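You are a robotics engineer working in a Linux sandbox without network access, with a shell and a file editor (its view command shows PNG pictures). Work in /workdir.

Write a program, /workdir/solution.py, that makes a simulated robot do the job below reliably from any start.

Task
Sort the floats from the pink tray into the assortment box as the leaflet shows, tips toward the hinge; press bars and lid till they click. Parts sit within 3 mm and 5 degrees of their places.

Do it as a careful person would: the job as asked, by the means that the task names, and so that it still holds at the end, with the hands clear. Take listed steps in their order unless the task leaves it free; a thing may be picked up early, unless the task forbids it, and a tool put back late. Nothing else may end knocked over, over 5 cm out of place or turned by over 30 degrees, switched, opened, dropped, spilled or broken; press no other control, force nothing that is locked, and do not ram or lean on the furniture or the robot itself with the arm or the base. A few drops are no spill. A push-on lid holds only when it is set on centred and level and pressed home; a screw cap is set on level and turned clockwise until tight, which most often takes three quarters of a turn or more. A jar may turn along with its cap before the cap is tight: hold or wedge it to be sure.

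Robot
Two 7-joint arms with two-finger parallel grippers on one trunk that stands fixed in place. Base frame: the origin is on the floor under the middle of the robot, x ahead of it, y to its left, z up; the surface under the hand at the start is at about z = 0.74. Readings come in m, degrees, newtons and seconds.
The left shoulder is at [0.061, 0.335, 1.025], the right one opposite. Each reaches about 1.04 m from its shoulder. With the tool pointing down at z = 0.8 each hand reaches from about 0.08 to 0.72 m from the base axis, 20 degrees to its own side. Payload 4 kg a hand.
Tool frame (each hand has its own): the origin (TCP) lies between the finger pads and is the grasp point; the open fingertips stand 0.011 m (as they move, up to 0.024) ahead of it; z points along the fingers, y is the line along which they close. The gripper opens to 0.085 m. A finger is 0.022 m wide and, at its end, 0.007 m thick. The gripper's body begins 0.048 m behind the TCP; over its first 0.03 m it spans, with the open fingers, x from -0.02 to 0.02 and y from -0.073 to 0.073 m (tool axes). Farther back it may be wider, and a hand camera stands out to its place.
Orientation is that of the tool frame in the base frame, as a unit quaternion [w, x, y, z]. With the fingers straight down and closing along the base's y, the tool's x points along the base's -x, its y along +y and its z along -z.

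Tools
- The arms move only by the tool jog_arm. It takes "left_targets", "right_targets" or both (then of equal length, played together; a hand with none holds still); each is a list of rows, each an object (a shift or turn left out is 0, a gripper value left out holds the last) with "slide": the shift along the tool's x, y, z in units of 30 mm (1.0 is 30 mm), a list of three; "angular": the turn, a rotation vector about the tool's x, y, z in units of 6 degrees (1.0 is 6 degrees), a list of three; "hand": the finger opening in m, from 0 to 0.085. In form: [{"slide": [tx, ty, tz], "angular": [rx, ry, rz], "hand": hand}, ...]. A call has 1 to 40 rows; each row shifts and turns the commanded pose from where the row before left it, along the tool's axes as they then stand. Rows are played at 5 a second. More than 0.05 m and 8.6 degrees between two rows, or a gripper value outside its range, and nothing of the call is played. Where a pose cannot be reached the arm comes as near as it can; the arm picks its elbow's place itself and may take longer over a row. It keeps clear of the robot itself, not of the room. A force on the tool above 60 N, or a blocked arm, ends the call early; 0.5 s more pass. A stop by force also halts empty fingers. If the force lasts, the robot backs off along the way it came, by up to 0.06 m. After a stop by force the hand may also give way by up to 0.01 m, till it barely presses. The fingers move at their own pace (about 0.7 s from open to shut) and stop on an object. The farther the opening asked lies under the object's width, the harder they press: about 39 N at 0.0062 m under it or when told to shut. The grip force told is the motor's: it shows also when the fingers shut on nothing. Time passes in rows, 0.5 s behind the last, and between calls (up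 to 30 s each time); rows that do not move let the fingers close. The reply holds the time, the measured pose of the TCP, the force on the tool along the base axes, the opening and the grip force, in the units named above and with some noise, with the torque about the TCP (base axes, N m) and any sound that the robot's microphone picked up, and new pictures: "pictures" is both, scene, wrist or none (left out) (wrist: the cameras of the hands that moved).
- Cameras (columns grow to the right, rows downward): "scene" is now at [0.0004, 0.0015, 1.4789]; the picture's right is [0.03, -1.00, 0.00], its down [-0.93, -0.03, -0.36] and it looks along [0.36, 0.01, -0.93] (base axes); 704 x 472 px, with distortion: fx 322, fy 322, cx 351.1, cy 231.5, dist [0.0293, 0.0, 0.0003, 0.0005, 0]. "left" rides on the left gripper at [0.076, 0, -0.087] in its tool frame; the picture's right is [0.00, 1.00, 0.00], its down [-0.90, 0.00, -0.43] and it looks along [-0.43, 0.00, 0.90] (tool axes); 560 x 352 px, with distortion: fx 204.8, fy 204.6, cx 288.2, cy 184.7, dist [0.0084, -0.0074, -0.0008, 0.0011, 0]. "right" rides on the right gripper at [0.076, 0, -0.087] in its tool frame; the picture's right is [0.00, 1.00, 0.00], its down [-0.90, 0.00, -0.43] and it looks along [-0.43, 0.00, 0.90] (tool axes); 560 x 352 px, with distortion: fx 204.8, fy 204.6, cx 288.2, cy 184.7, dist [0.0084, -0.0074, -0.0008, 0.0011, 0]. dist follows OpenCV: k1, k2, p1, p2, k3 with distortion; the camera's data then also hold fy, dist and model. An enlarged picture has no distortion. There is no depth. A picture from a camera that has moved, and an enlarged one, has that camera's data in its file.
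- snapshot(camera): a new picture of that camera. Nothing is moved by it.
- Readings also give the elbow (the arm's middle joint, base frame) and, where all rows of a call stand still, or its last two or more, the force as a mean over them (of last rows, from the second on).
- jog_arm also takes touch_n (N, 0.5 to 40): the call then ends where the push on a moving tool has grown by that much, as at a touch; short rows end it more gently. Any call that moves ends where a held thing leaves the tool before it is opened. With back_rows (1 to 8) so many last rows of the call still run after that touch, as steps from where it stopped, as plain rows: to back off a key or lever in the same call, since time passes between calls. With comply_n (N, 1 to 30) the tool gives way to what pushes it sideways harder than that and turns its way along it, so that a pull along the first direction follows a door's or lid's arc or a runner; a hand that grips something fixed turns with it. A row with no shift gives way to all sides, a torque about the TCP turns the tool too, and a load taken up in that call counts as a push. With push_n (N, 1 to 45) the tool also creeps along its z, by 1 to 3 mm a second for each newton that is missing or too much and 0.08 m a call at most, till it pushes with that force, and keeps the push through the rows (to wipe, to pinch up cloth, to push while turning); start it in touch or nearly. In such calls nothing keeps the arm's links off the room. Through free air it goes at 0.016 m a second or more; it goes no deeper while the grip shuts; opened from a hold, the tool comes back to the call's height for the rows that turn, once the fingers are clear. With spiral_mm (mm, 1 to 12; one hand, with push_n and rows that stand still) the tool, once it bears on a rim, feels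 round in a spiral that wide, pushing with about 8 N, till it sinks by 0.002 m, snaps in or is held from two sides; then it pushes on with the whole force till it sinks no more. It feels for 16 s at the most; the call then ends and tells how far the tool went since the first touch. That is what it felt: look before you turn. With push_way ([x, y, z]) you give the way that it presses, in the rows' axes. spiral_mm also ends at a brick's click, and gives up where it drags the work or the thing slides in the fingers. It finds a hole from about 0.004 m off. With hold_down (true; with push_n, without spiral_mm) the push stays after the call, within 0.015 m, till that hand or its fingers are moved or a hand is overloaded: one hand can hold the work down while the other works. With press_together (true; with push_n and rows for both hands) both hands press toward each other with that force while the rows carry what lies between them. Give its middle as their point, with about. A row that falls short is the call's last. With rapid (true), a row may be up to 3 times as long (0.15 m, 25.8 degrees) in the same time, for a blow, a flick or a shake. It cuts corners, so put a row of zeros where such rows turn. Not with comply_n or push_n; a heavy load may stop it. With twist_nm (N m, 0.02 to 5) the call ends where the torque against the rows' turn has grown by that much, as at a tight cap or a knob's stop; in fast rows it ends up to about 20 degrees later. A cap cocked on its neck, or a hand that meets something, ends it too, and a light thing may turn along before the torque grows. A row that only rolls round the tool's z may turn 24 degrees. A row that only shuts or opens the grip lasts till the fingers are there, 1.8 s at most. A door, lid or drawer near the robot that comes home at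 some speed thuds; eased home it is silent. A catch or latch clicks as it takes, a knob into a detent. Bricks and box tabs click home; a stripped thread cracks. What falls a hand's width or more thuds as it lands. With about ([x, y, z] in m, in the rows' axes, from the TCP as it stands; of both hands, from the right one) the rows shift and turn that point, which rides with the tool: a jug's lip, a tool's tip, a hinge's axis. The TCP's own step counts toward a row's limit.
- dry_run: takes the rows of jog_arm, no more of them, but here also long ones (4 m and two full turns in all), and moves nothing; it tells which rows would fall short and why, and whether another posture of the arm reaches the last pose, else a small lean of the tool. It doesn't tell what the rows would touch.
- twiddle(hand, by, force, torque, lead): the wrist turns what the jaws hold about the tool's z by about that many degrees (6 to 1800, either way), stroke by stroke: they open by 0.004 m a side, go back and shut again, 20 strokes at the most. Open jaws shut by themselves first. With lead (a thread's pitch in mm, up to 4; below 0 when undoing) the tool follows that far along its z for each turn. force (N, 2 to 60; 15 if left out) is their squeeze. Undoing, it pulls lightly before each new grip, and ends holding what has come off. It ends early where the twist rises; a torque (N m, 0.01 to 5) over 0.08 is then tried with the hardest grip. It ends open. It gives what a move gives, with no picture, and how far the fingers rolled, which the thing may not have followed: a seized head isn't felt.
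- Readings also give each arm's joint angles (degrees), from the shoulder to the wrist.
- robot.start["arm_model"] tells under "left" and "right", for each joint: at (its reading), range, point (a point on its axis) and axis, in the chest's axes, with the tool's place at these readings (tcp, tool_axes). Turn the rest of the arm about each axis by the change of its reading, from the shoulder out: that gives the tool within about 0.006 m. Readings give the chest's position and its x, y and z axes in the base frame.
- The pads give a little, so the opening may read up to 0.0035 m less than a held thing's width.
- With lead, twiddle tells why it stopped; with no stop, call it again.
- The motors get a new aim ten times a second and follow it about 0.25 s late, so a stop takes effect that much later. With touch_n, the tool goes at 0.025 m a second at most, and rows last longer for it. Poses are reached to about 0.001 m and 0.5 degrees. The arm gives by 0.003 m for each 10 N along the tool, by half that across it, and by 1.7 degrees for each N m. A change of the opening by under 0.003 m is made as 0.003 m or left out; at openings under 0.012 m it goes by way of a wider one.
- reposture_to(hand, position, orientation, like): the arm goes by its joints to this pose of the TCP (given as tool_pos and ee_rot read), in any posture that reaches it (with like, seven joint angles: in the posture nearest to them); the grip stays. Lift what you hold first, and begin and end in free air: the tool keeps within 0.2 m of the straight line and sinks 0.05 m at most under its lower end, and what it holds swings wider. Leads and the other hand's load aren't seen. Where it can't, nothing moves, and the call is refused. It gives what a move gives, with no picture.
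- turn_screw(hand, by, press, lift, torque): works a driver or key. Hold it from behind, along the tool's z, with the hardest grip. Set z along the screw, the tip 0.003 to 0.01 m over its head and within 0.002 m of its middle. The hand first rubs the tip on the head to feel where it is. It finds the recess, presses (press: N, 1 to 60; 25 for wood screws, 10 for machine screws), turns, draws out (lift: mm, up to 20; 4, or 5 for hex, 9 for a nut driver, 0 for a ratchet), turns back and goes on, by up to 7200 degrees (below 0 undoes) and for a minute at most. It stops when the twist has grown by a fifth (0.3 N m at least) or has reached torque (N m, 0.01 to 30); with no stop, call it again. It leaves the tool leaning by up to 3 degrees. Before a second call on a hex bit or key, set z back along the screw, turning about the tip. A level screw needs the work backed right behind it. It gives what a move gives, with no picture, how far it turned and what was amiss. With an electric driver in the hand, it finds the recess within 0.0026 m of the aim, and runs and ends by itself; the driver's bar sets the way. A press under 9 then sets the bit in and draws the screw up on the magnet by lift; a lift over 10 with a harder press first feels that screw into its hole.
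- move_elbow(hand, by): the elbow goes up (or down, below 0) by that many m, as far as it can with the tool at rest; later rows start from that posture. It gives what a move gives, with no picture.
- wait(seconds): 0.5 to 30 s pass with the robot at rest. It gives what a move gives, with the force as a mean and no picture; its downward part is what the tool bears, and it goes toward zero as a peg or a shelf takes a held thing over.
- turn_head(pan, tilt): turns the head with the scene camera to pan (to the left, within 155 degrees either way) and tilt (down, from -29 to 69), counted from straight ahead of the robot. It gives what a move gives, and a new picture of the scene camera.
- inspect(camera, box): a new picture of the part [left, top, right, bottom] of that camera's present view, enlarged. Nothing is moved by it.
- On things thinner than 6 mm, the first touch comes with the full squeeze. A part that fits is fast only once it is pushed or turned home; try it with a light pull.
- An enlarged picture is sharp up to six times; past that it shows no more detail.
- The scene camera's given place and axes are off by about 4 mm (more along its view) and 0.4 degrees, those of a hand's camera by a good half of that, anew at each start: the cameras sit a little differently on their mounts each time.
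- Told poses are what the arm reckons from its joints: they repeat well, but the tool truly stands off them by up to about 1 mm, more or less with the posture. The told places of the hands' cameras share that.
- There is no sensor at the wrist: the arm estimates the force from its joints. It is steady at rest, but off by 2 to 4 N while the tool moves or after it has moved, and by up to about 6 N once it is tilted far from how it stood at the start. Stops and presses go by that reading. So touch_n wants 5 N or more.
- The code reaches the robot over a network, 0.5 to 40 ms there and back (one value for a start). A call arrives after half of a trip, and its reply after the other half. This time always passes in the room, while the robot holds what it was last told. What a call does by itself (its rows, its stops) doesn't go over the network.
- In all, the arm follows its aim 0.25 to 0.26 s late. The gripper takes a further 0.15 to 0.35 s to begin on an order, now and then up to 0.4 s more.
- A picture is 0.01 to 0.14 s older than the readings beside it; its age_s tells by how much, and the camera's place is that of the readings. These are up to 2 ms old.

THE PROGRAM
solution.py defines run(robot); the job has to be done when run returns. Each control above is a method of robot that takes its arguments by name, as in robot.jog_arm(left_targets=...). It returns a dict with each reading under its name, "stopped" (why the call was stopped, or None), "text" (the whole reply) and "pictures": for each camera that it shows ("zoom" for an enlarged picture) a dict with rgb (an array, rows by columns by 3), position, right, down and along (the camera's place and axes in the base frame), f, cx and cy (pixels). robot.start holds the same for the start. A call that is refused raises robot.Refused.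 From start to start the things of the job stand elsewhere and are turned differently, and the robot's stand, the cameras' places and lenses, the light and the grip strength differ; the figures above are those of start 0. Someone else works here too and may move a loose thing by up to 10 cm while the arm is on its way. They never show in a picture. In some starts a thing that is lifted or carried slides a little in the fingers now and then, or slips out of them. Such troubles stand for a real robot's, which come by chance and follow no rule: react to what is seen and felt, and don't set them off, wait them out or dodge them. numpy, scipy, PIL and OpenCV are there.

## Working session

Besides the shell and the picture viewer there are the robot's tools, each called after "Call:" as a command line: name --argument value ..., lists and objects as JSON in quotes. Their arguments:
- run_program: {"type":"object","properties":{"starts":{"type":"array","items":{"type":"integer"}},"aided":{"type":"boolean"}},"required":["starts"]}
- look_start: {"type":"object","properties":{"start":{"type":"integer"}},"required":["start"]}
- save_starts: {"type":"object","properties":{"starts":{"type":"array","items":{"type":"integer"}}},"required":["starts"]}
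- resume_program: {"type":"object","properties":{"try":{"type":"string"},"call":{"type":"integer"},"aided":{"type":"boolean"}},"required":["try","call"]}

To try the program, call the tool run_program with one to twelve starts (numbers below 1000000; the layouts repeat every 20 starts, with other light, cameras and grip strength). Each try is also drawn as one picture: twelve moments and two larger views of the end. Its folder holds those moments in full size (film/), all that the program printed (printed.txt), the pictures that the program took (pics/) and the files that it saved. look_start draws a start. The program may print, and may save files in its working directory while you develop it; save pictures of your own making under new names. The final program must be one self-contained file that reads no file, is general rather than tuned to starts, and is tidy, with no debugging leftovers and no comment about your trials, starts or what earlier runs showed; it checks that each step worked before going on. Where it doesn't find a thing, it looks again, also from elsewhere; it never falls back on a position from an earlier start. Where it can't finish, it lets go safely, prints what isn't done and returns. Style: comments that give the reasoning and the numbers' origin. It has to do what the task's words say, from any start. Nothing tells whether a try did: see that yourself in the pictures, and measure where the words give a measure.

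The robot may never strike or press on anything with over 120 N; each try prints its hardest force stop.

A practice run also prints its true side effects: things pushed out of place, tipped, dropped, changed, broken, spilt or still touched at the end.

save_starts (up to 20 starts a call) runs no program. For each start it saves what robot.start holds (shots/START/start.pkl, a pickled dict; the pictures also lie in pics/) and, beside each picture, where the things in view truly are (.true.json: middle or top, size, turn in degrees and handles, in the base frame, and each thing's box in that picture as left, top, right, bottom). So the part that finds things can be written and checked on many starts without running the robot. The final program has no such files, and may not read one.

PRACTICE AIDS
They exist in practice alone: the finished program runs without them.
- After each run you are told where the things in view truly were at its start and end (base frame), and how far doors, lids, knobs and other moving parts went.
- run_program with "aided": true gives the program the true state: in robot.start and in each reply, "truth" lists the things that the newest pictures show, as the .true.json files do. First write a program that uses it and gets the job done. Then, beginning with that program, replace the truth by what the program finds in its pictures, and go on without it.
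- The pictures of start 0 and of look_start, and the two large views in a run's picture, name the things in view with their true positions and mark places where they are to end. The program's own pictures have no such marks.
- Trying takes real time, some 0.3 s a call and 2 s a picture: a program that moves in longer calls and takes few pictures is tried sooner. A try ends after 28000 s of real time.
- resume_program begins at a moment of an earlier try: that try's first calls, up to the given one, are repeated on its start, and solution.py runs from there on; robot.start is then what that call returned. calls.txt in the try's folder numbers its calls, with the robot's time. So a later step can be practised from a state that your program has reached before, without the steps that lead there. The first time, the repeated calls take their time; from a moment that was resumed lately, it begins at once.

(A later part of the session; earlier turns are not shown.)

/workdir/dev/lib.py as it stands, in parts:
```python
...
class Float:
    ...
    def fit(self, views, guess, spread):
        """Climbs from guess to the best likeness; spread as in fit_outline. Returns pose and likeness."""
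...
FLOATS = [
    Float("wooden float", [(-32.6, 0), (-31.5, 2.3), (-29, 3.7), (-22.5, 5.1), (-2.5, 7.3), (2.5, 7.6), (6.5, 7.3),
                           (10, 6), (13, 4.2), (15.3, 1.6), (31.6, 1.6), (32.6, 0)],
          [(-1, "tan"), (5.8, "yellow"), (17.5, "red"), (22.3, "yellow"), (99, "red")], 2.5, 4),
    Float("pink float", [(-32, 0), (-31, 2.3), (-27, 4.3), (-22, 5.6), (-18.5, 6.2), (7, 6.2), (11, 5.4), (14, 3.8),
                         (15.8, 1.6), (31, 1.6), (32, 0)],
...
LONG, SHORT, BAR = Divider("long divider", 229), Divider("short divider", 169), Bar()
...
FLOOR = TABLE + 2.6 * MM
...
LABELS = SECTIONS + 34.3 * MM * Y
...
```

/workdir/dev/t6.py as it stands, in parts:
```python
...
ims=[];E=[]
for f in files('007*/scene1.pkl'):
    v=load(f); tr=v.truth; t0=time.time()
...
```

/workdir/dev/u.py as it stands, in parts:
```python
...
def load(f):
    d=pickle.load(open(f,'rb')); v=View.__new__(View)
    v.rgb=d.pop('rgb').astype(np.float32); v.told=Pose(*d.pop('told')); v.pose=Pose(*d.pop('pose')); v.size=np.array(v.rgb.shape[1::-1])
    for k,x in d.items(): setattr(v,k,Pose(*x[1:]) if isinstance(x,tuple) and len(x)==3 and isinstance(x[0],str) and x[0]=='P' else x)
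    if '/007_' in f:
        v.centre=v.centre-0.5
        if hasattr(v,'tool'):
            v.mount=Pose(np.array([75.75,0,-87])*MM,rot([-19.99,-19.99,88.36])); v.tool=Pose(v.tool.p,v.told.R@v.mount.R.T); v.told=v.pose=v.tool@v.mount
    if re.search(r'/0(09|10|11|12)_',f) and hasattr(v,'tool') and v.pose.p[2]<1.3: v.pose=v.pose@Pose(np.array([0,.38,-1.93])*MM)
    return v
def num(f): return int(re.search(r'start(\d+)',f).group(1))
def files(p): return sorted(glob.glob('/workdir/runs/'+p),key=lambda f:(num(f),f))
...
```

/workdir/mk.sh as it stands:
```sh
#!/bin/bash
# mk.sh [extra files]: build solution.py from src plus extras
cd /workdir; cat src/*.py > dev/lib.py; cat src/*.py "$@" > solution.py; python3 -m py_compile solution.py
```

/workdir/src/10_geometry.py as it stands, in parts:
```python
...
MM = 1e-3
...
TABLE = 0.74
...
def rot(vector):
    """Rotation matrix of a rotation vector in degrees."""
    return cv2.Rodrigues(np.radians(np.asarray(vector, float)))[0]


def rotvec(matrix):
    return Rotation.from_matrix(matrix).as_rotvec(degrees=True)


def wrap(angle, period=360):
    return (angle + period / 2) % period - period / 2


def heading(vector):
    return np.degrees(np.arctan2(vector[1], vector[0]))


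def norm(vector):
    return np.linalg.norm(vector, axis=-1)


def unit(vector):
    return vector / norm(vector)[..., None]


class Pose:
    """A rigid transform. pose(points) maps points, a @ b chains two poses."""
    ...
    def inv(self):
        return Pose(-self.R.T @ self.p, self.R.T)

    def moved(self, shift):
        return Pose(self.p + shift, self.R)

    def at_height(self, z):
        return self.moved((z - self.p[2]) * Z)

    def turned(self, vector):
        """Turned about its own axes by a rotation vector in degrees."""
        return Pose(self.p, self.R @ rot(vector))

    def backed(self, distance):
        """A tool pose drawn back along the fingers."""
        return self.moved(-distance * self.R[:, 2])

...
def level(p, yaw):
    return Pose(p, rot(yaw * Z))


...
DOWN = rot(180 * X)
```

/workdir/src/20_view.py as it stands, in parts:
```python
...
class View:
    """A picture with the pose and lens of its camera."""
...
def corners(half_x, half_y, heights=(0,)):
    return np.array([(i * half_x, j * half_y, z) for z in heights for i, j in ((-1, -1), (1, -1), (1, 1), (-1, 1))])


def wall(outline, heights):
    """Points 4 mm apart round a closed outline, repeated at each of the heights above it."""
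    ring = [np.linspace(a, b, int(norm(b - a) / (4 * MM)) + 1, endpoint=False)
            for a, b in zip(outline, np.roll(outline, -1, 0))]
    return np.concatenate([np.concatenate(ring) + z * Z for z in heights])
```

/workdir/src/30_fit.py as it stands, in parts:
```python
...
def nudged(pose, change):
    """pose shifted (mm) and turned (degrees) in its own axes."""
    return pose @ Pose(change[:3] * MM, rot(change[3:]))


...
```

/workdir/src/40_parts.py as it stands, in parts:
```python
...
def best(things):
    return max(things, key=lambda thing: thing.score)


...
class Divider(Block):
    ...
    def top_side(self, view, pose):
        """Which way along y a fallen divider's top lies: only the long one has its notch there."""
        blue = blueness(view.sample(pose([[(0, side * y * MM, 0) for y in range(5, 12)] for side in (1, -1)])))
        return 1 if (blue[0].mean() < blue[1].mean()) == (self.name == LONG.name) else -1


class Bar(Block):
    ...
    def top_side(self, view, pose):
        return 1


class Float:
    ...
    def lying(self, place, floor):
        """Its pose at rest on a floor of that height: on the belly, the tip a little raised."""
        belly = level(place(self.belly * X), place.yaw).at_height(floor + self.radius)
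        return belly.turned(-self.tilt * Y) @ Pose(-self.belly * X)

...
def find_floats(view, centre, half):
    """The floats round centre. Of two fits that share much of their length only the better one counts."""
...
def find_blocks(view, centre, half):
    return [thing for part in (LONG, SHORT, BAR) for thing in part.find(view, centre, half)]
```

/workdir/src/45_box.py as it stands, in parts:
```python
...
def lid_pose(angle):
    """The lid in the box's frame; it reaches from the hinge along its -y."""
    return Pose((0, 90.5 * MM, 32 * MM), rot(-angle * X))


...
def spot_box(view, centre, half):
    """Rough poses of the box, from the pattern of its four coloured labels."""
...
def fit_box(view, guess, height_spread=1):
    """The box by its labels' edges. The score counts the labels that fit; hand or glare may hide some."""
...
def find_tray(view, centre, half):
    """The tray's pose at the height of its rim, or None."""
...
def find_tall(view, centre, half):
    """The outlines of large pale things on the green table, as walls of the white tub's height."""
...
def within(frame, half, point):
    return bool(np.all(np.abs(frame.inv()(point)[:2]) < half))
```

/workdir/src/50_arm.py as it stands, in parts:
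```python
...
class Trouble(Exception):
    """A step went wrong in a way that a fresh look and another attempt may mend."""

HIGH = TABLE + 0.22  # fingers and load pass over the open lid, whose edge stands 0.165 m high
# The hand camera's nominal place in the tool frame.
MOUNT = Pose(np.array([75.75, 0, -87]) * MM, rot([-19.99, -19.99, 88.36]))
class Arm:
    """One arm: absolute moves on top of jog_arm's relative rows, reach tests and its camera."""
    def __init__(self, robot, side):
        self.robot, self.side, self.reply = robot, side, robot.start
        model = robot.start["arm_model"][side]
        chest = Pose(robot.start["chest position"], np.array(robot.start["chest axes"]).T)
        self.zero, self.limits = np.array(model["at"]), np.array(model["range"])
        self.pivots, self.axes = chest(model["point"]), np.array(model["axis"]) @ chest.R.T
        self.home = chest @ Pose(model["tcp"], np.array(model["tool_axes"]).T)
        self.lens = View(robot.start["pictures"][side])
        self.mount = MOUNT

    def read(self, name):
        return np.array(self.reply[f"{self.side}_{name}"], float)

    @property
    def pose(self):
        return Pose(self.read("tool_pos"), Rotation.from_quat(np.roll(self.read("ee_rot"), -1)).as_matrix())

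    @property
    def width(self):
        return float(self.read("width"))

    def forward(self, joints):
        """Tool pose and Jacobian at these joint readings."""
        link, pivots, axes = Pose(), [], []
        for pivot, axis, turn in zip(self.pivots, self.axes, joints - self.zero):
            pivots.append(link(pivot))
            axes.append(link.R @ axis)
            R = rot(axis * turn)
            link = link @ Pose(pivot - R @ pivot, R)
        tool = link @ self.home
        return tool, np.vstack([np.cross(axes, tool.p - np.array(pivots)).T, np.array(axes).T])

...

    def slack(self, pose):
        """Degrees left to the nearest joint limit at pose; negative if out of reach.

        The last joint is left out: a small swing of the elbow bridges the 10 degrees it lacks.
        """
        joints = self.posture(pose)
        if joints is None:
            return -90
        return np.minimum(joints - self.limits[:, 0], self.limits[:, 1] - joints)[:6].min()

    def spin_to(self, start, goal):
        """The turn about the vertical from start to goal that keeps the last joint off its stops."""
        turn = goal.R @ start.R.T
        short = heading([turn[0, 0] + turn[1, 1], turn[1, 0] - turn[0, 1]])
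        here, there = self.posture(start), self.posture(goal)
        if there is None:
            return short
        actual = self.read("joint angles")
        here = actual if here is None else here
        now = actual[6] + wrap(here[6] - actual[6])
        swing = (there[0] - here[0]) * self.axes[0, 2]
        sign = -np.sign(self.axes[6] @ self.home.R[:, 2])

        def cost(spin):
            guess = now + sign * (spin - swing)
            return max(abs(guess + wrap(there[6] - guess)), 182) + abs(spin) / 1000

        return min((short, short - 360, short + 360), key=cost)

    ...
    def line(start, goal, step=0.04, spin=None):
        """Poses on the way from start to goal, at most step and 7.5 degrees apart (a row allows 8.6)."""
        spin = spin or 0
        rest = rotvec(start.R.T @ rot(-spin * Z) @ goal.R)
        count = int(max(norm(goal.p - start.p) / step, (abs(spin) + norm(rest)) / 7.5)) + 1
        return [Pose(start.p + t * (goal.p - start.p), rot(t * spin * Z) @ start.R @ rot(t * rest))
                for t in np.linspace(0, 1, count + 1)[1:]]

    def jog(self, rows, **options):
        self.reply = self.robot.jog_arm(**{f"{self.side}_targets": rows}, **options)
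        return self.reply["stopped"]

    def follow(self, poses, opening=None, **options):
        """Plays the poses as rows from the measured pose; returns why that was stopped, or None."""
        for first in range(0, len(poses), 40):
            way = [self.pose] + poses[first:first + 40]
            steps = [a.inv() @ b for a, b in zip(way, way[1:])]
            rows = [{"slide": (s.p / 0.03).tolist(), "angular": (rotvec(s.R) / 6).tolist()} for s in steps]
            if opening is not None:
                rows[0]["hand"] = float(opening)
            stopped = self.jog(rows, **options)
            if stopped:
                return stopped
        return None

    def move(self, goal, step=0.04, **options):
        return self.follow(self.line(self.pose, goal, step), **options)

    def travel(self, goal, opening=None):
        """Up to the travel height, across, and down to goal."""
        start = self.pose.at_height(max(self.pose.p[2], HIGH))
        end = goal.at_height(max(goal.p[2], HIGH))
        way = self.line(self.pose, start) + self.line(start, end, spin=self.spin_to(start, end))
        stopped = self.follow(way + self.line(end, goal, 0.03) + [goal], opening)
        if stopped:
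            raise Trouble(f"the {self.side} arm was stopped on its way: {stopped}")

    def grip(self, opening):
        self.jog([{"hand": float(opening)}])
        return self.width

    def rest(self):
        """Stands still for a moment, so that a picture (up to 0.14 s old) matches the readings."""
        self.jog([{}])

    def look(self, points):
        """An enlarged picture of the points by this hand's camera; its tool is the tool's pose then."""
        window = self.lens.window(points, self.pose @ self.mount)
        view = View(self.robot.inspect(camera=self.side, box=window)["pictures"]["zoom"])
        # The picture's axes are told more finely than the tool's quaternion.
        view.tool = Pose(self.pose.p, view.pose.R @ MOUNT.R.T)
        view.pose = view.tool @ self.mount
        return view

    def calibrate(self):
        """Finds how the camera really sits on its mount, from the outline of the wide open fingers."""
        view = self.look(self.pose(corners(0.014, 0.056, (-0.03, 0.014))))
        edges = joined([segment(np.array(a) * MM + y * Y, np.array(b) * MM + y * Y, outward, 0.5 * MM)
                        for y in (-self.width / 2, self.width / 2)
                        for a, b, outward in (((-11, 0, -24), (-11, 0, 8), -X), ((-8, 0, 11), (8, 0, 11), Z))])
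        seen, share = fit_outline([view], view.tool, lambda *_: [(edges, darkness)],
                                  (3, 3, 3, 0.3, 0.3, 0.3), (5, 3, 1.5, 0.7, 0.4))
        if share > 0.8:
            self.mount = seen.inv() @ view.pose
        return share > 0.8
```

```bash
cd /workdir; python3 - <<'E'
p='src/50_arm.py'; s=open(p).read()
a=s.index("    def jog(self"); b=s.index("    def look(self")
s=s[:a]+'''    def jog(self, rows, **options):
        """Plays rows; returns whether a touch ended them. Any other stop, or a lost load, is trouble."""
        self.reply = self.robot.jog_arm(**{f"{self.side}_targets": rows}, **options)
        self.heard += str(self.reply.get("heard") or "")
        if self.part and self.width < self.part.squeeze + 0.7 * MM:
            part, self.part = self.part, None
            raise Trouble(f"the {part.name} is not between the fingers")
        if self.reply["stopped"] and "touch_n" not in options:
            raise Trouble(f"the {self.side} arm was stopped: {self.reply['stopped']}")
        return bool(self.reply["stopped"])

    def follow(self, poses, opening=None, **options):
        """Plays the poses as rows, counted from the measured pose; opening is one value or one for each."""
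        for first in range(0, len(poses), 40):
            way = [self.pose] + poses[first:first + 40]
            steps = [a.inv() @ b for a, b in zip(way, way[1:])]
            rows = [{"slide": (s.p / 0.03).tolist(), "angular": (rotvec(s.R) / 6).tolist()} for s in steps]
            if opening is not None:
                for row, value in zip(rows, np.broadcast_to(opening, len(poses))[first:]):
                    row["hand"] = float(value)
            if self.jog(rows, **options):
                return True
        return False

    def move(self, goal, step=0.04):
        """A straight move. It is repeated if it falls short, as it does when the arm was sprung by a push."""
        for _ in range(3):
            self.follow(self.line(self.pose, goal, step))
            if norm(self.pose.p - goal.p) < 2 * MM:
                return
        raise Trouble(f"the {self.side} arm does not reach {goal.p.round(2)}")

    def feel(self, goal, step=2 * MM, force=6):
        """Moves toward goal until something is touched. Short rows keep the late stop gentle."""
        return self.follow(self.line(self.pose, goal, step), touch_n=force)

    def grip(self, opening):
        self.jog([{"hand": float(opening)}])

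    def take(self, part, pose):
        """Shuts the fingers on the part at pose; they draw it to their middle."""
        self.grip(part.squeeze)
        self.part, self.held, self.origin = part, self.pose.inv() @ pose, self.pose
        self.held.p[1] = 0
        self.jog([{}])

    def let_go(self):
        """Opens just enough to free the load, so that the fingers stay off its neighbours, and draws back."""
        self.part = None
        self.grip(min(self.width + 4 * MM, WIDE))
        self.move(self.pose.backed(HOVER), 8 * MM)

'''+s[b:]
s=s.replace("        self.mount = MOUNT\n","""        self.mount, self.heard = MOUNT, ""
        # The part in the fingers, its pose in the tool frame, and the tool's pose when it was taken.
        self.part = self.held = self.origin = None
        # Parked out to its side, the arm is clear of the scene camera's view and of the other arm.
        self.sign = 1 if side == "left" else -1
        self.parking = level((0.33, self.sign * 0.46, 1.08), -self.sign * 120) @ Pose(R=DOWN)
""")
s=s.replace("HIGH = TABLE + 0.22  # fingers and load pass over the open lid, whose edge stands 0.165 m high\n","WIDE = 0.085\nHOVER = 0.035  # fingertips this far above a part on the table clear the box's rim\n")
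s=s.replace("""        if share > 0.8:
            self.mount = seen.inv() @ view.pose
        return share > 0.8""","""        return share, seen.inv() @ view.pose""")
s=s.replace('''"""Finds how the camera really sits on its mount, from the outline of the wide open fingers."""''','''"""How well the wide open pads' outline (22 mm wide, 11 mm ahead) fits, and the camera's mount by it."""''')
open(p,'w').write(s)
E
cat > src/55_grasp.py <<'E'


# ---------------------------------------------------------------- the hand's shape, and grasps

def fingertip(opening):
    """How far the fingertips stand ahead of the TCP; they swing back as they open."""
    return np.interp(opening, (0.025, 0.04, 0.06, 0.075, 0.085), (0.024, 0.0224, 0.019, 0.015, 0.011))


def pointing_at(spot, opening=0):
    """The tool pose that has its fingertips on spot, fingers against spot's z."""
    return spot @ Pose(fingertip(opening) * Z, DOWN)


def clearance(tool, opening, points, load=None):
    """The least gaps from the points to the fingers (with the load's corners, if given) and to the rest.

    Each block (x from, to, |y| from, to, z of its front; mm) reaches back without end, so a pose that is
    clear can also be approached along the fingers.
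    """
    w, tip = opening / 2 / MM, fingertip(opening) / MM
    fingers = [(-11, 11, w, w + 7.5, tip), (-7.5, 7.5, w, w + 13.5, tip - 7)]
    if load is not None:
        (x0, _, _), (x1, y1, z1) = load.min(0) / MM, load.max(0) / MM
        fingers.append((x0, x1, -y1, y1, z1))
    body = [(-19, 19, -99, w + 26, tip - 40), (-19, 19, -99, min(w + 45, 73), -35), (-20, 20, -99, 68, -50),
            (-42, 42, -99, 42, -75), (-56, 102, -99, 18, -76), (-45, 82, -99, 48, -132)]
    x, y, z = tool.inv()(points).T / MM
    y = np.abs(y)
    return [min(np.max([x0 - x, x - x1, y0 - y, y - y1, z - z1], 0).min(initial=99)
                for x0, x1, y0, y1, z1 in blocks) * MM for blocks in (fingers, body)]


# tool is the tool's pose in the part's frame. A grasp that isn't firm serves only to move a part into the open.
Grasp = namedtuple("Grasp", "tool opening firm cost")


def grasps(part):
    """Ways to take the part; the upright ones at its best hold, with room beside the pads, cost least."""
    _, side, height = part.half
    for (rank, (along, turn)), roll, pitch, gap in product(enumerate(part.holds), (0, 6, -6, 14, -14, 24, -24),
                                                           (0, 12, -12, 28, -28, 45, -45), (6 * MM, 2.5 * MM)):
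        axes = Pose(along * MM * X, rot(part.tilt * Y) @ rot(roll * X) @ rot(pitch * Y) @ rot(turn * Z) @ DOWN)
        # Leaning lowers a corner of a fingertip, which has to stay above what the part lies on.
        dip = np.abs(np.sin(np.radians([roll, pitch]))) @ (side + gap + 7 * MM, 10 * MM)
        depth = min(part.bite - height, height - 0.5 * MM - dip)
        firm = pitch == 0 and abs(roll) <= 6 if part in FLOATS else roll == 0 and abs(pitch) <= 12
        if depth > 2 * MM - height:
            cost = rank + abs(roll) / 2 + abs(pitch) / 3 + 3 * (gap < 6 * MM) + 15 * (not firm)
            yield Grasp(axes.backed(fingertip(2 * side) - depth), 2 * (side + gap), firm, cost)


# ---------------------------------------------------------------- what is where

class Bench:
    """All that has been seen on the table."""

    def __init__(self):
        self.box = self.tray = None
        self.lid_open = True
        self.tall, self.loose, self.done = [], [], []

    def fixtures(self):
        """Points of the box, its lid and the parts in place."""
        if self.box is None:
            return np.zeros((0, 3))
        placed = [place.pose(place.part.surface) for place in self.done]
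        return self.box(np.concatenate([BOX_POINTS] + [LID_POINTS] * self.lid_open + placed))

    def obstacles(self, but=None):
        loose = [thing.pose(thing.part.surface) for thing in self.loose if thing is not but]
        tray = [self.tray(wall(corners(*TRAY_HALF - inset), [0])) for inset in (0, 8 * MM) if self.tray]
        return np.concatenate([self.fixtures()] + self.tall + loose + tray)

    def ground(self, point):
        """The height of what lies under point."""
        if within(self.box, BOX_HALF, point):
            return FLOOR
        return TRAY_FLOOR if self.tray and within(self.tray, TRAY_HALF, point) else TABLE

    def note(self, things, centre, radius):
        """Takes in fresh sightings, which replace all older ones within radius; returns the loose ones."""
        def same(thing, part, pose):
            return thing.part.name == part.name and norm(thing.pose.p - pose.p) < 0.011

        fresh = [thing for thing in things if thing.score > thing.part.sure
                 and not any(same(thing, place.part, self.box @ place.pose) for place in self.done)]
        self.loose = fresh + [old for old in self.loose if norm((old.pose.p - centre)[:2]) > radius
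                              and not any(same(thing, old.part, old.pose) for thing in fresh)]
        return fresh

    def plan_grasp(self, arm, thing):
        """The cheapest grasp within reach, or None. A finger may graze a neighbour, at a cost."""
        points, options = self.obstacles(but=thing), []
        points = points[norm(points - thing.pose.p) < 0.2]
        for grasp in sorted(grasps(thing.part), key=lambda grasp: grasp.cost):
            if options and min(option.cost for option in options) <= grasp.cost:
                break
            tool = thing.pose @ grasp.tool
            fingers, body = clearance(tool, grasp.opening, points)
            cost = grasp.cost + 8 * max(0, 1 - fingers / MM)
            if body > 4 * MM and all(cost < option.cost for option in options) and arm.reaches(tool, tool.backed(HOVER)):
                options.append(grasp._replace(cost=cost))
        return options[-1] if options else None

    def plan_seat(self, arm, place):
        """The held part's pose in the box: the way round that keeps the hand clear and shows it the labels."""
        def cost(seat):
            tool = self.box @ seat @ arm.held.inv()
            cramped = min(clearance(tool, arm.width + 4 * MM, self.fixtures())) < 0
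            return norm((tool @ MOUNT).p - self.box(-0.04 * Y)) + cramped + 2 * (not arm.reaches(tool))

        return min((place.pose.turned(turn * Z) for turn in place.part.turns), key=cost)
E
python3 - <<'E'
p='/workdir/src/50_arm.py'; s=open(p).read()
a=s.index("    def slack(self"); b=s.index("    def spin_to")
s=s[:a]+'''    def reaches(self, *poses):
        """Whether all poses leave the joints 2 degrees to spare.

        The last joint is left out: a small swing of the elbow bridges the 10 degrees it lacks of a turn.
        """
        low, high = self.limits[:6].T
        return all(joints is not None and np.all((low + 2 < joints[:6]) & (joints[:6] < high - 2))
                   for joints in map(self.posture, poses))

'''+s[b:]
open(p,'w').write(s)
E
cat > src/60_job.py <<'E'


# ---------------------------------------------------------------- getting about and looking

class Worker:
    """Both arms and the head: moves that keep clear of the bench, and the looks that fill it in."""

    def __init__(self, robot):
        self.robot, self.bench = robot, Bench()
        self.arms = self.left, self.right = Arm(robot, "left"), Arm(robot, "right")
        self.arm = self.right  # the one at work; the other is parked
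        self.skew = np.zeros(3)  # from where the scene camera shows things to where the hands find them

    def other(self, arm):
        return self.right if arm is self.left else self.left

    def arm_for(self, part, point):
        """Floats are the left arm's and blocks the right one's, unless they lie beyond the box."""
        divide = self.bench.box.p[1] + (-0.13 if part in FLOATS else 0.13)
        return self.left if point[1] > divide else self.right

    def travel(self, arm, goal, opening=None):
        """Draws back along the fingers, crosses at the lowest clear height and goes in along the fingers."""
        width = max(arm.width, opening or 0)
        load = corners(0.011, width / 2, [0.024])
        if arm.part:
            load = np.r_[load, arm.held(corners(*arm.part.half[:2], (-arm.part.half[2], arm.part.half[2])))]
        points = self.bench.obstacles()
        lowest = TABLE + 0.05 + load[:, 2].max() if self.bench.box else TABLE + 0.25
        for height in np.linspace(lowest, TABLE + 0.25, 10):
            start, end = (pose.backed(max(0, pose.p[2] / pose.R[2, 2] - height / pose.R[2, 2]))
                          for pose in (arm.pose, goal))
            spin = arm.spin_to(start, end)
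            near = points[points[:, 2] > height - 0.08]
            if all(min(clearance(pose, width, near, load)) > 8 * MM for pose in arm.line(start, end, 0.015, spin)):
                break
        if norm(start.p - arm.pose.p) > 2 * MM:
            arm.follow(arm.line(arm.pose, start, 0.03))
        # The doubled row keeps the lagging arm from cutting the corner.
        arm.follow(arm.line(arm.pose, end, spin=spin) + [end] + arm.line(end, goal, 0.025), opening)
        arm.move(goal)
        if opening is not None and abs(arm.width - opening) > 1.5 * MM:
            arm.grip(opening)

    def park(self, arm):
        if norm(arm.pose.p - arm.parking.p) > 0.01:
            self.travel(arm, arm.parking)

    def go(self, arm, goal, opening=None):
        self.park(self.other(arm))
        self.arm = arm
        self.travel(arm, goal, opening)

    def peer(self, arm, target, half, height):
        """A view of the patch round target, by the hand from about that height; target's x is the camera's side."""
        points = self.bench.obstacles()
        for rise, lean, turn in product((0, 0.05, 0.1), (0, -20, 20), (0, 180, 90, -90)):
            pose = level(target.p, target.yaw + turn).turned(lean * Y) @ Pose((-0.045, 0.025, height + rise), DOWN)
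            if min(clearance(pose, arm.width, points)) > 0.012 and arm.reaches(pose):
                self.go(arm, pose)
                return arm.look(target(corners(*half)))
        raise Trouble(f"no hand can look at {target.p.round(2)}")

    def calibrate(self, arm):
        """Measures the camera's mount at the parking place, turning the hand till the background suits."""
        results = []
        for turn in (0, 40, 80, 120):
            self.travel(arm, arm.parking.turned(-arm.sign * turn * Z), WIDE)
            results.append(arm.calibrate())
            if results[-1][0] > 0.95:
                break
        share, mount = max(results, key=lambda result: result[0])
        if share > 0.75:
            arm.mount = mount

    def overviews(self):
        """Views of the whole table, each with the patch it shows: three by the head, then by the hands."""
        for arm in self.arms:
            self.park(arm)
        scene, views = View(self.robot.turn_head(pan=0, tilt=60)["pictures"]["scene"]), []
        for y in (0.04, 0.38, -0.3):
            centre, half = np.array([0.49, y, TABLE]), (0.3, 0.29)
            window = scene.window(centre + corners(*half), scene.pose)
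            view = View(self.robot.inspect(camera="scene", box=window)["pictures"]["zoom"])
            view.pose = view.pose.moved(self.skew)
            views.append((view, centre, half))
        yield views
        for y, x in product((0.04, 0.26, 0.48, -0.18, -0.4), (0.38, 0.6)):
            centre, half = np.array([x, y, TABLE]), (0.19, 0.19)
            yield [(self.peer(self.left if y > 0 else self.right, Pose(centre), half, 0.3), centre, half)]

    def find_box(self):
        """Finds the box, and with it the tray, the tub and the loose dividers and bars."""
        bench = self.bench
        for views in self.overviews():
            boxes = [fit_box(patch[0], rough, 5) for patch in views for rough in spot_box(*patch)]
            if boxes and best(boxes).score > 1.5:
                break
        else:
            raise Trouble("the box is nowhere to be seen")
        bench.box = rough = best(boxes).pose
        self.view_box(self.right, search=False)
        shift = bench.box.p - rough.p
        self.skew = self.skew + shift
        for view, centre, half in views:
            view.pose = view.pose.moved(shift)
            bench.tray = find_tray(view, centre, half) or bench.tray
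            bench.note(find_blocks(view, centre, half), centre, 0)
        # The tub stands behind the parts on the right; the box and the floor are pale too, so they are left out.
        bench.tall = find_tall(views[-1][0], bench.box.at_height(TABLE).p + (0.25, -0.36, 0), (0.2, 0.2))

    def view_box(self, arm, search=True):
        """Measures the box from over its front half, where neither fingers nor dividers hide anything."""
        bench = self.bench
        for height in (0.13, 0.25):
            self.go(arm, bench.box @ level((0, 0.05, height + 0.1 * (arm.part in (LONG, SHORT))), -90) @ Pose(R=DOWN))
            view = arm.look(bench.box(corners(height, 0.75 * height)))
            found = fit_box(view, bench.box)
            if found.score < 1.9:
                roughs = spot_box(view, bench.box.at_height(TABLE).p, (0.25, 0.25))
                found = best([found] + [fit_box(view, rough) for rough in roughs])
            if found.score > 1.5:
                bench.box = found.pose
                return view
        if not search:
            raise Trouble("the box is not where it seemed to be")
        self.find_box()
        return self.view_box(arm, search=False)

    def view_tray(self):
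        """Measures the tray from its side away from the box, looking under the lid; returns the floats seen."""
        bench, overviews = self.bench, self.overviews()
        while True:
            if bench.tray:
                centre, half = bench.tray.at_height(TABLE).p, (0.2, 0.2)
                view = self.peer(self.left, level(centre, 90), (0.16, 0.16), 0.27)
                bench.tray = find_tray(view, centre, half)
                if bench.tray:
                    return bench.note(find_floats(view, centre, (0.16, 0.16)), centre, 0.16)
            views = next(overviews, None)
            if views is None:
                raise Trouble("the tray is nowhere to be seen")
            bench.tray = next(filter(None, (find_tray(*patch) for patch in views)), None)


# ---------------------------------------------------------------- the job

# Offsets in the box's frame (mm) that are tried in turn when a part doesn't go down into its place.
OFFSETS = np.array([(0, 0, 0), (0, -1, 0), (1.2, 0, 0), (-1.2, 0, 0), (0, 1.2, 0)]) * MM


class Job(Worker):
    """The leaflet's steps, each with its check and another attempt if that fails."""

    def __init__(self, robot):
        super().__init__(robot)
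        self.tries = Counter()
        self.vacated = []  # parts as they lay before they were taken: free spots with room for the hand
        self.tray_home = None

    def work(self):
        for arm in self.arms:
            self.persist(self.calibrate, arm)
        self.persist(self.find_box)
        while todo := [place for place in PLACES if place not in self.bench.done]:
            self.persist(self.install, todo[0])
        self.persist(self.close_lid)
        self.persist(self.return_tray)

    def persist(self, step, *arguments):
        """Repeats a step until it works; each step has so many attempts over the whole job."""
        while self.tries[step, arguments] < 8:
            self.tries[step, arguments] += 1
            try:
                return step(*arguments)
            except (Trouble, self.robot.Refused) as trouble:
                print(f"Trying again: {trouble}.")
        raise Trouble("a step keeps failing")

    def finish(self):
        """Puts back whatever is still held, clears the hands and tells what isn't done."""
        for arm in (self.arm, self.other(self.arm)):
            try:
                if arm.part:
                    self.put_down(arm, arm.origin)
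                self.park(arm)
            except (Trouble, self.robot.Refused) as trouble:
                print(f"The {arm.side} hand could not be cleared: {trouble}.")
        left = [place.part.name for place in PLACES if place not in self.bench.done] + ["lid"] * self.bench.lid_open
        print("Not done: " + ", ".join(left) if left else "The box is filled and shut.")

    # ---- the tray

    def clear_tray(self):
        """Draws the tray out from under or beside the open lid until the hand has room over every float."""
        bench = self.bench
        for _ in range(3):
            floats = [thing for thing in self.view_tray() if within(bench.tray, TRAY_HALF, thing.pose.p)]
            self.tray_home = self.tray_home or bench.tray
            away = bench.tray.R[:, 1] * np.sign(bench.tray.R[:, 1] @ (bench.tray.p - bench.box.p))
            hands, lid = [thing.pose @ next(grasps(thing.part)).tool for thing in floats], bench.box(LID_POINTS)
            # Beyond 0.17 m from its first place the tray would overhang the table's edge.
            room, shift = 0.17 - (bench.tray.p - self.tray_home.p) @ away, 0
            while shift < room - 0.02 and any(min(clearance(hand.moved(shift * away), 0.03, lid)) < 0 for hand in hands):
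                shift += 0.01
            if shift == 0:
                return
            self.draw_tray((shift + 0.02) * away)

    def draw_tray(self, shift):
        """Draws the tray sideways with the spread fingers just inside its leading wall."""
        bench, opening = self.bench, 0.075
        ahead = level(bench.tray.p, heading(shift)).at_height(TRAY_FLOOR + 3 * MM)
        points = bench.obstacles()
        spots = [pointing_at(ahead @ level((0.107, y, 0), turn), opening)
                 for y in (0, 0.012, -0.012, 0.024, -0.024) for turn in (0, 180)]
        tool = max(spots, key=lambda spot: min(4 * MM, *clearance(spot, opening, points)))
        self.go(self.left, tool.backed(HOVER), opening)
        self.left.feel(tool, 3 * MM)
        self.left.feel(self.left.pose.moved(shift), 5 * MM, 15)
        self.left.move(self.left.pose.moved(0.05 * Z - 4 * MM * unit(shift)), 0.01)

    def return_tray(self):
        """Draws the tray back to its first place, or as near as it goes without touching the box."""
        bench = self.bench
        if norm(bench.tray.p - self.tray_home.p) < 0.015:
            return
        for _ in range(3):
            self.view_tray()
            axis = bench.tray.R[:, 1]
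            shift = axis * ((self.tray_home.p - bench.tray.p) @ axis)
            rim = bench.box(wall(corners(*BOX_HALF), [0]))
            while norm(shift) > 0.01 and any(within(bench.tray.moved(shift), TRAY_HALF + 0.012, p) for p in rim):
                shift -= 4 * MM * unit(shift)
            if norm(shift) < 0.015:
                return
            self.draw_tray(shift)
        raise Trouble("the tray is not back in its place")

    # ---- fetching a part

    def searches(self, part):
        """Ever wider looks for a part; after each the bench knows more."""
        bench = self.bench
        yield
        if part in FLOATS:
            self.clear_tray()
            yield
        for views in self.overviews():
            for view, centre, half in views:
                bench.note((find_floats if part in FLOATS else find_blocks)(view, centre, half), centre, 0)
            yield

    def locate(self, part):
        """A loose part of this sort as seen from near by: the arm over it, the sighting and the view."""
        bench = self.bench

        def effort(thing):
            """Strays in the box come first, since they are in the way; then the easiest to take."""
            grasp = bench.plan_grasp(self.arm_for(part, thing.pose.p), thing)
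            return not within(bench.box, BOX_HALF, thing.pose.p), (grasp.cost if grasp else 99) - 10 * thing.score

        for _ in self.searches(part):
            while known := [thing for thing in bench.loose if thing.part.name == part.name]:
                rough = min(known, key=effort)
                bench.loose.remove(rough)
                arm, (length, width, _) = self.arm_for(part, rough.pose.p), part.half + (0.03, 0.055, 0)
                view = self.peer(arm, rough.pose.turned(part.holds[0][1] * Z), (length, width), 0.05 + length)
                centre, half = rough.pose.at_height(TABLE).p, (length + 0.03,) * 2
                seen = bench.note((find_floats if part in FLOATS else find_blocks)(view, centre, half), centre, 0.025)
                if seen := [thing for thing in seen if thing.part.name == part.name]:
                    return arm, min(seen, key=lambda thing: norm(thing.pose.p - centre)), view
        raise Trouble(f"no loose {part.name} is to be seen")

    def pick(self, part):
        """Grips a loose part where it lies; returns the arm, the sighting and the grasp."""
        bench = self.bench
        arm, thing, far = self.locate(part)
        grasp = bench.plan_grasp(arm, thing)
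        if grasp is None:
            if part in FLOATS:
                self.clear_tray()
            raise Trouble(f"there is no room to take the {part.name}")
        self.go(arm, (thing.pose @ grasp.tool).backed(HOVER), grasp.opening)
        bench.loose.remove(thing)
        # A second look tells that it is still there and, together with the first, how high it lies.
        part = thing.part
        near = arm.look(thing.pose(corners(part.half[0] + 0.012, 0.025, (-part.half[2], part.half[2]))))
        pose = part.fit([far, near], thing.pose, (2, 2, 5, 1, 4, 3)).pose
        if part in FLOATS:
            resting = part.lying(pose, bench.ground(pose.p))
            if abs(resting.p[2] - pose.p[2]) < 3.5 * MM:
                pose = resting
        thing = part.fit([near], pose, (0.5, 1, 0, 0, 0, 1))
        if thing.score < part.sure:
            raise Trouble(f"the {part.name} is no longer where it was")
        if arm.feel(thing.pose @ grasp.tool, 3 * MM):
            arm.move(arm.pose.backed(0.5 * MM))
        try:
            arm.take(part, thing.pose)
        except Trouble:
            arm.let_go()
            raise
        return arm, thing, grasp

    def put_down(self, arm, tool):
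        self.go(arm, tool.moved(HOVER * Z))
        arm.feel(tool.moved(-MM * Z))
        arm.let_go()

    def shift_to_open(self, arm, thing):
        """Lays a part that could only be taken awkwardly where an earlier one lay."""
        part, points = thing.part, self.bench.obstacles()
        upright = level(thing.pose.p, thing.pose.yaw).inv() @ thing.pose
        spots = [level(old.pose.p + (part.half - old.part.half) * Z, old.pose.yaw + turn) @ upright
                 for old in self.vacated if type(old.part) is type(part) for turn in (0, 180)]
        spots = [spot for spot in spots if arm.reaches(spot @ arm.held.inv())] or [thing.pose]
        spot = max(spots, key=lambda spot: min(clearance(spot @ arm.held.inv(), arm.width, points)))
        self.put_down(arm, spot @ arm.held.inv())
        self.bench.loose.append(Thing(part, spot, 1))

    def hand_over(self, giver):
        """Rights a fallen part: the hands lean toward each other, and the other one takes it by its top."""
        bench, taker, fallen = self.bench, self.other(giver), giver.part
        part = next(block for block in (LONG, SHORT, BAR) if block.fallen is fallen)
        view = self.measure_load(giver)
        held = giver.held.turned(-90 * fallen.top_side(view, view.tool @ giver.held) * X)
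        grasp = max(sorted(grasps(part), key=lambda grasp: grasp.cost)[:2], key=lambda grasp: norm((held @ grasp.tool).p))
        # The part's top faces the taker's side, 45 degrees up, and the giver's fingers are square to it.
        top, fingers = unit(Z + taker.sign * Y), -unit(Z + giver.sign * Y)
        side = fingers * np.sign(held.R[2, 1])
        points = bench.obstacles()
        for z, y, x in product((0.11, 0.17, 0.24), (-0.2, -0.1, 0), (0.05, 0, 0.1)):
            meeting = Pose((bench.box.p[0] + x, y, TABLE + z), np.c_[np.cross(side, top), side, top])
            give, take = meeting @ held.inv(), meeting @ grasp.tool
            if (giver.reaches(give, give.backed(0.05)) and taker.reaches(take, take.backed(0.05))
                    and min(clearance(give, 0.04, points, held(part.surface)) + clearance(take, 0.04, points)) > 0.015):
                break
        self.go(giver, give)
        self.travel(taker, take.backed(0.05), grasp.opening + 8 * MM)
        self.arm = taker
        taker.feel(take, 4 * MM)
        taker.take(part, meeting)
        taker.origin = giver.origin.moved(0.02 * Z)
        giver.let_go()
        self.park(giver)
        return taker

    def measure_load(self, arm):
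        """Measures how the part sits in the fingers, as it may have slid or swung between the pads."""
        part = arm.part
        view = arm.look((arm.pose @ arm.held)(corners(part.half[0] + 0.015, 0.02, (-part.half[2], part.half[2]))))
        expected = view.tool @ arm.held
        found = part.fit([view], expected, (2, 0.2, 0.3, 0.1, 0.5, 1))
        if found.score < 0.75:
            slid = best(part.fit([view], nudged(expected, np.array([x, 0, 0, 0, pitch, 0])), (3, 0.2, 2, 0.1, 4, 1))
                        for x, pitch in product((0, -7, 7), (0, -8, 8)))
            if slid.score > found.score + 0.08:
                found = slid
        arm.held = view.tool.inv() @ found.pose
        return view

    # ---- setting it in place

    def install(self, place):
        bench, part, arm = self.bench, place.part, self.arm
        if not arm.part and self.tries[self.install, (place,)] > 1:
            self.check_box(place)
            if place in bench.done:
                return
        if not arm.part:
            arm, thing, grasp = self.pick(part)
            seat = bench.box @ place.pose
            if part in FLOATS and grasp.firm and norm(thing.pose(part.half * X) - seat(part.half * X)) < 0.01:
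                # It lies in its cradle already, perhaps under a bar, and only needs setting straight.
                arm.feel((seat @ arm.held.inv()).at_height(arm.pose.p[2] + 0.5 * MM), MM, 10)
                arm.let_go()
                return self.check_box(place)
            arm.move(arm.pose.backed(HOVER) if part in FLOATS else arm.pose.moved(HOVER * Z), 8 * MM)
            if not grasp.firm:
                return self.shift_to_open(arm, thing)
            if not within(bench.box, BOX_HALF, thing.pose.p):
                self.vacated.append(thing)
        if arm.part is not part:
            arm = self.hand_over(arm)
        self.insert(arm, place)
        if part is BAR:
            self.snap_bar(arm, place)
        elif part not in FLOATS:
            self.seat_divider(arm, place)
        self.check_box(place)

    def insert(self, arm, place):
        """Lowers the held part into its place and lets go once it is felt to be all the way down."""
        bench, seat = self.bench, self.bench.plan_seat(arm, place)
        # The part hovers with its underside 15 mm over the rim, and is felt down over the last stretch.
        above = RIM + 0.015 - (seat.p[2] - place.part.half[2])
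        stretch = above - 0.01 if place.part in (LONG, SHORT) else 0.016
        for offset in OFFSETS:
            self.go(arm, (bench.box @ seat @ arm.held.inv()).moved(above * Z))
            found = fit_box(arm.look(bench.box(LABELS[:, None] + corners(0.035, 0.015)).reshape(-1, 3)), bench.box)
            if found.score < 0.8:
                self.view_box(arm)
                self.go(arm, (bench.box @ seat @ arm.held.inv()).moved(above * Z))
            else:
                bench.box = found.pose
            self.measure_load(arm)
            goal = bench.box @ seat.moved(offset) @ arm.held.inv()
            arm.move(goal.moved(above * Z), 5 * MM)
            if arm.feel(goal.moved(stretch * Z), 4 * MM) or arm.feel(goal.moved(-0.5 * MM * Z)):
                arm.move(arm.pose.moved(0.5 * MM * Z))
            if arm.pose.p[2] - goal.p[2] < 4.5 * MM:
                return arm.let_go()
            arm.move(arm.pose.at_height(goal.p[2] + above), 8 * MM)
        raise Trouble(f"the {place.part.name} does not go down into its place")

    def press(self, arm, spot, highest, forces):
        """Presses on spot with shut fingertips, harder and harder until something clicks.

        Returns whether it did, and how far above spot the fingertips ended. What is met higher than
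        highest is not in its place, and is not pressed.
        """
        tool = pointing_at(spot)
        self.go(arm, tool.backed(highest + 0.015), 0)
        arm.heard = ""
        if arm.feel(tool.backed(-5 * MM)) and arm.pose.p[2] - tool.p[2] < highest:
            for force in forces:
                if not arm.clicked:
                    arm.jog([{}] * 6, push_n=force)
        height = arm.pose.p[2] - tool.p[2]
        arm.move(arm.pose.moved(0.03 * Z), 6 * MM)
        return arm.clicked, height

    def top_of(self, arm, place):
        """The middle of a placed part's top, turned as the hand now is."""
        return level(self.bench.box(place.pose(place.part.half * Z)), arm.pose.yaw)

    def seat_divider(self, arm, place):
        _, height = self.press(arm, self.top_of(arm, place), 0.012, [12])
        if abs(height) > 2.5 * MM:
            raise Trouble(f"the {place.part.name} is not down in its slots")

    def snap_bar(self, arm, place):
        early = arm.clicked
        clicked, height = self.press(arm, self.top_of(arm, place), 3.5 * MM, (15, 28, 38, 45))
        if not (early or clicked) and not -2.5 * MM < height < 0.5 * MM:
            self.bench.loose.append(Thing(BAR, self.bench.box @ place.pose, 1))
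            raise Trouble("the keeper bar has not snapped onto its pins")
        self.bench.done.append(place)

    def check_box(self, newest):
        """Looks whether the newest part and the earlier ones lie in their places, and for strays."""
        bench = self.bench
        view = self.view_box(self.arm)
        for place in dict.fromkeys(bench.done + [newest]):
            if place.part is BAR:
                continue
            seat = bench.box @ place.pose
            found = place.part.fit([view], seat, (2, 1.5, 0, 0, 0, 4))
            error = seat.inv() @ found.pose
            # The task allows 3 mm and 5 degrees. A margin is kept, unless setting it straight did not help.
            leeway = 0.7 if self.tries[self.install, (place,)] < 3 else 1
            good = found.score > 0.5 and max(norm(error.p) / (3 * MM), abs(error.yaw) / 5) < leeway
            bench.done = [other for other in bench.done if other is not place] + [place] * good
        if newest.part in FLOATS or any(place not in bench.done for place in PLACES[:PLACES.index(newest) + 1]):
            centre = bench.box.at_height(TABLE).p
            bench.note(find_floats(view, centre, (0.13, 0.13)) + find_blocks(view, centre, (0.15, 0.15)), centre, 0)

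    # ---- the lid

    def lid_way(self, x, turn, first_lean):
        """Tool poses and openings that swing the lid's free edge down between the parted fingers.

        The hinge has no friction: the rear finger lifts the lid, the gap is narrow where it tips over,
        and the front finger lowers it. The hand leans forward at the end, to keep the rear finger off it.
        """
        poses, openings = [], []
        for angle in np.arange(LID_OPEN, 7, -2.5):
            opening, shift, depth, lean = (np.interp(angle, (10, 50, 75, 100, 125, 135), values) for values in (
                (50, 40, 26, 26, 44, 50), (20, 15, 8, -8, -14, -12), (14, 14, 16, 16, 18, 18),
                (20, 15, first_lean, first_lean, first_lean, first_lean)))
            edge = Pose(lid_pose(angle)((x, -LID_LENGTH, 3 * MM)), rot(lean * X))
            poses.append(pointing_at(self.bench.box @ edge @ level((0, shift * MM, -depth * MM), turn), opening * MM))
            openings.append(opening * MM)
        return poses, openings

    def close_lid(self):
        bench = self.bench
        for lean, arm, x, turn in product((0, 6, 12), (self.arm, self.other(self.arm)), (0.05, -0.05), (0, 180)):
            poses, openings = self.lid_way(x, turn, lean)
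            if arm.reaches(poses[0].backed(HOVER), *poses[::10]):
                break
        self.view_box(arm)
        poses, openings = self.lid_way(x, turn, lean)
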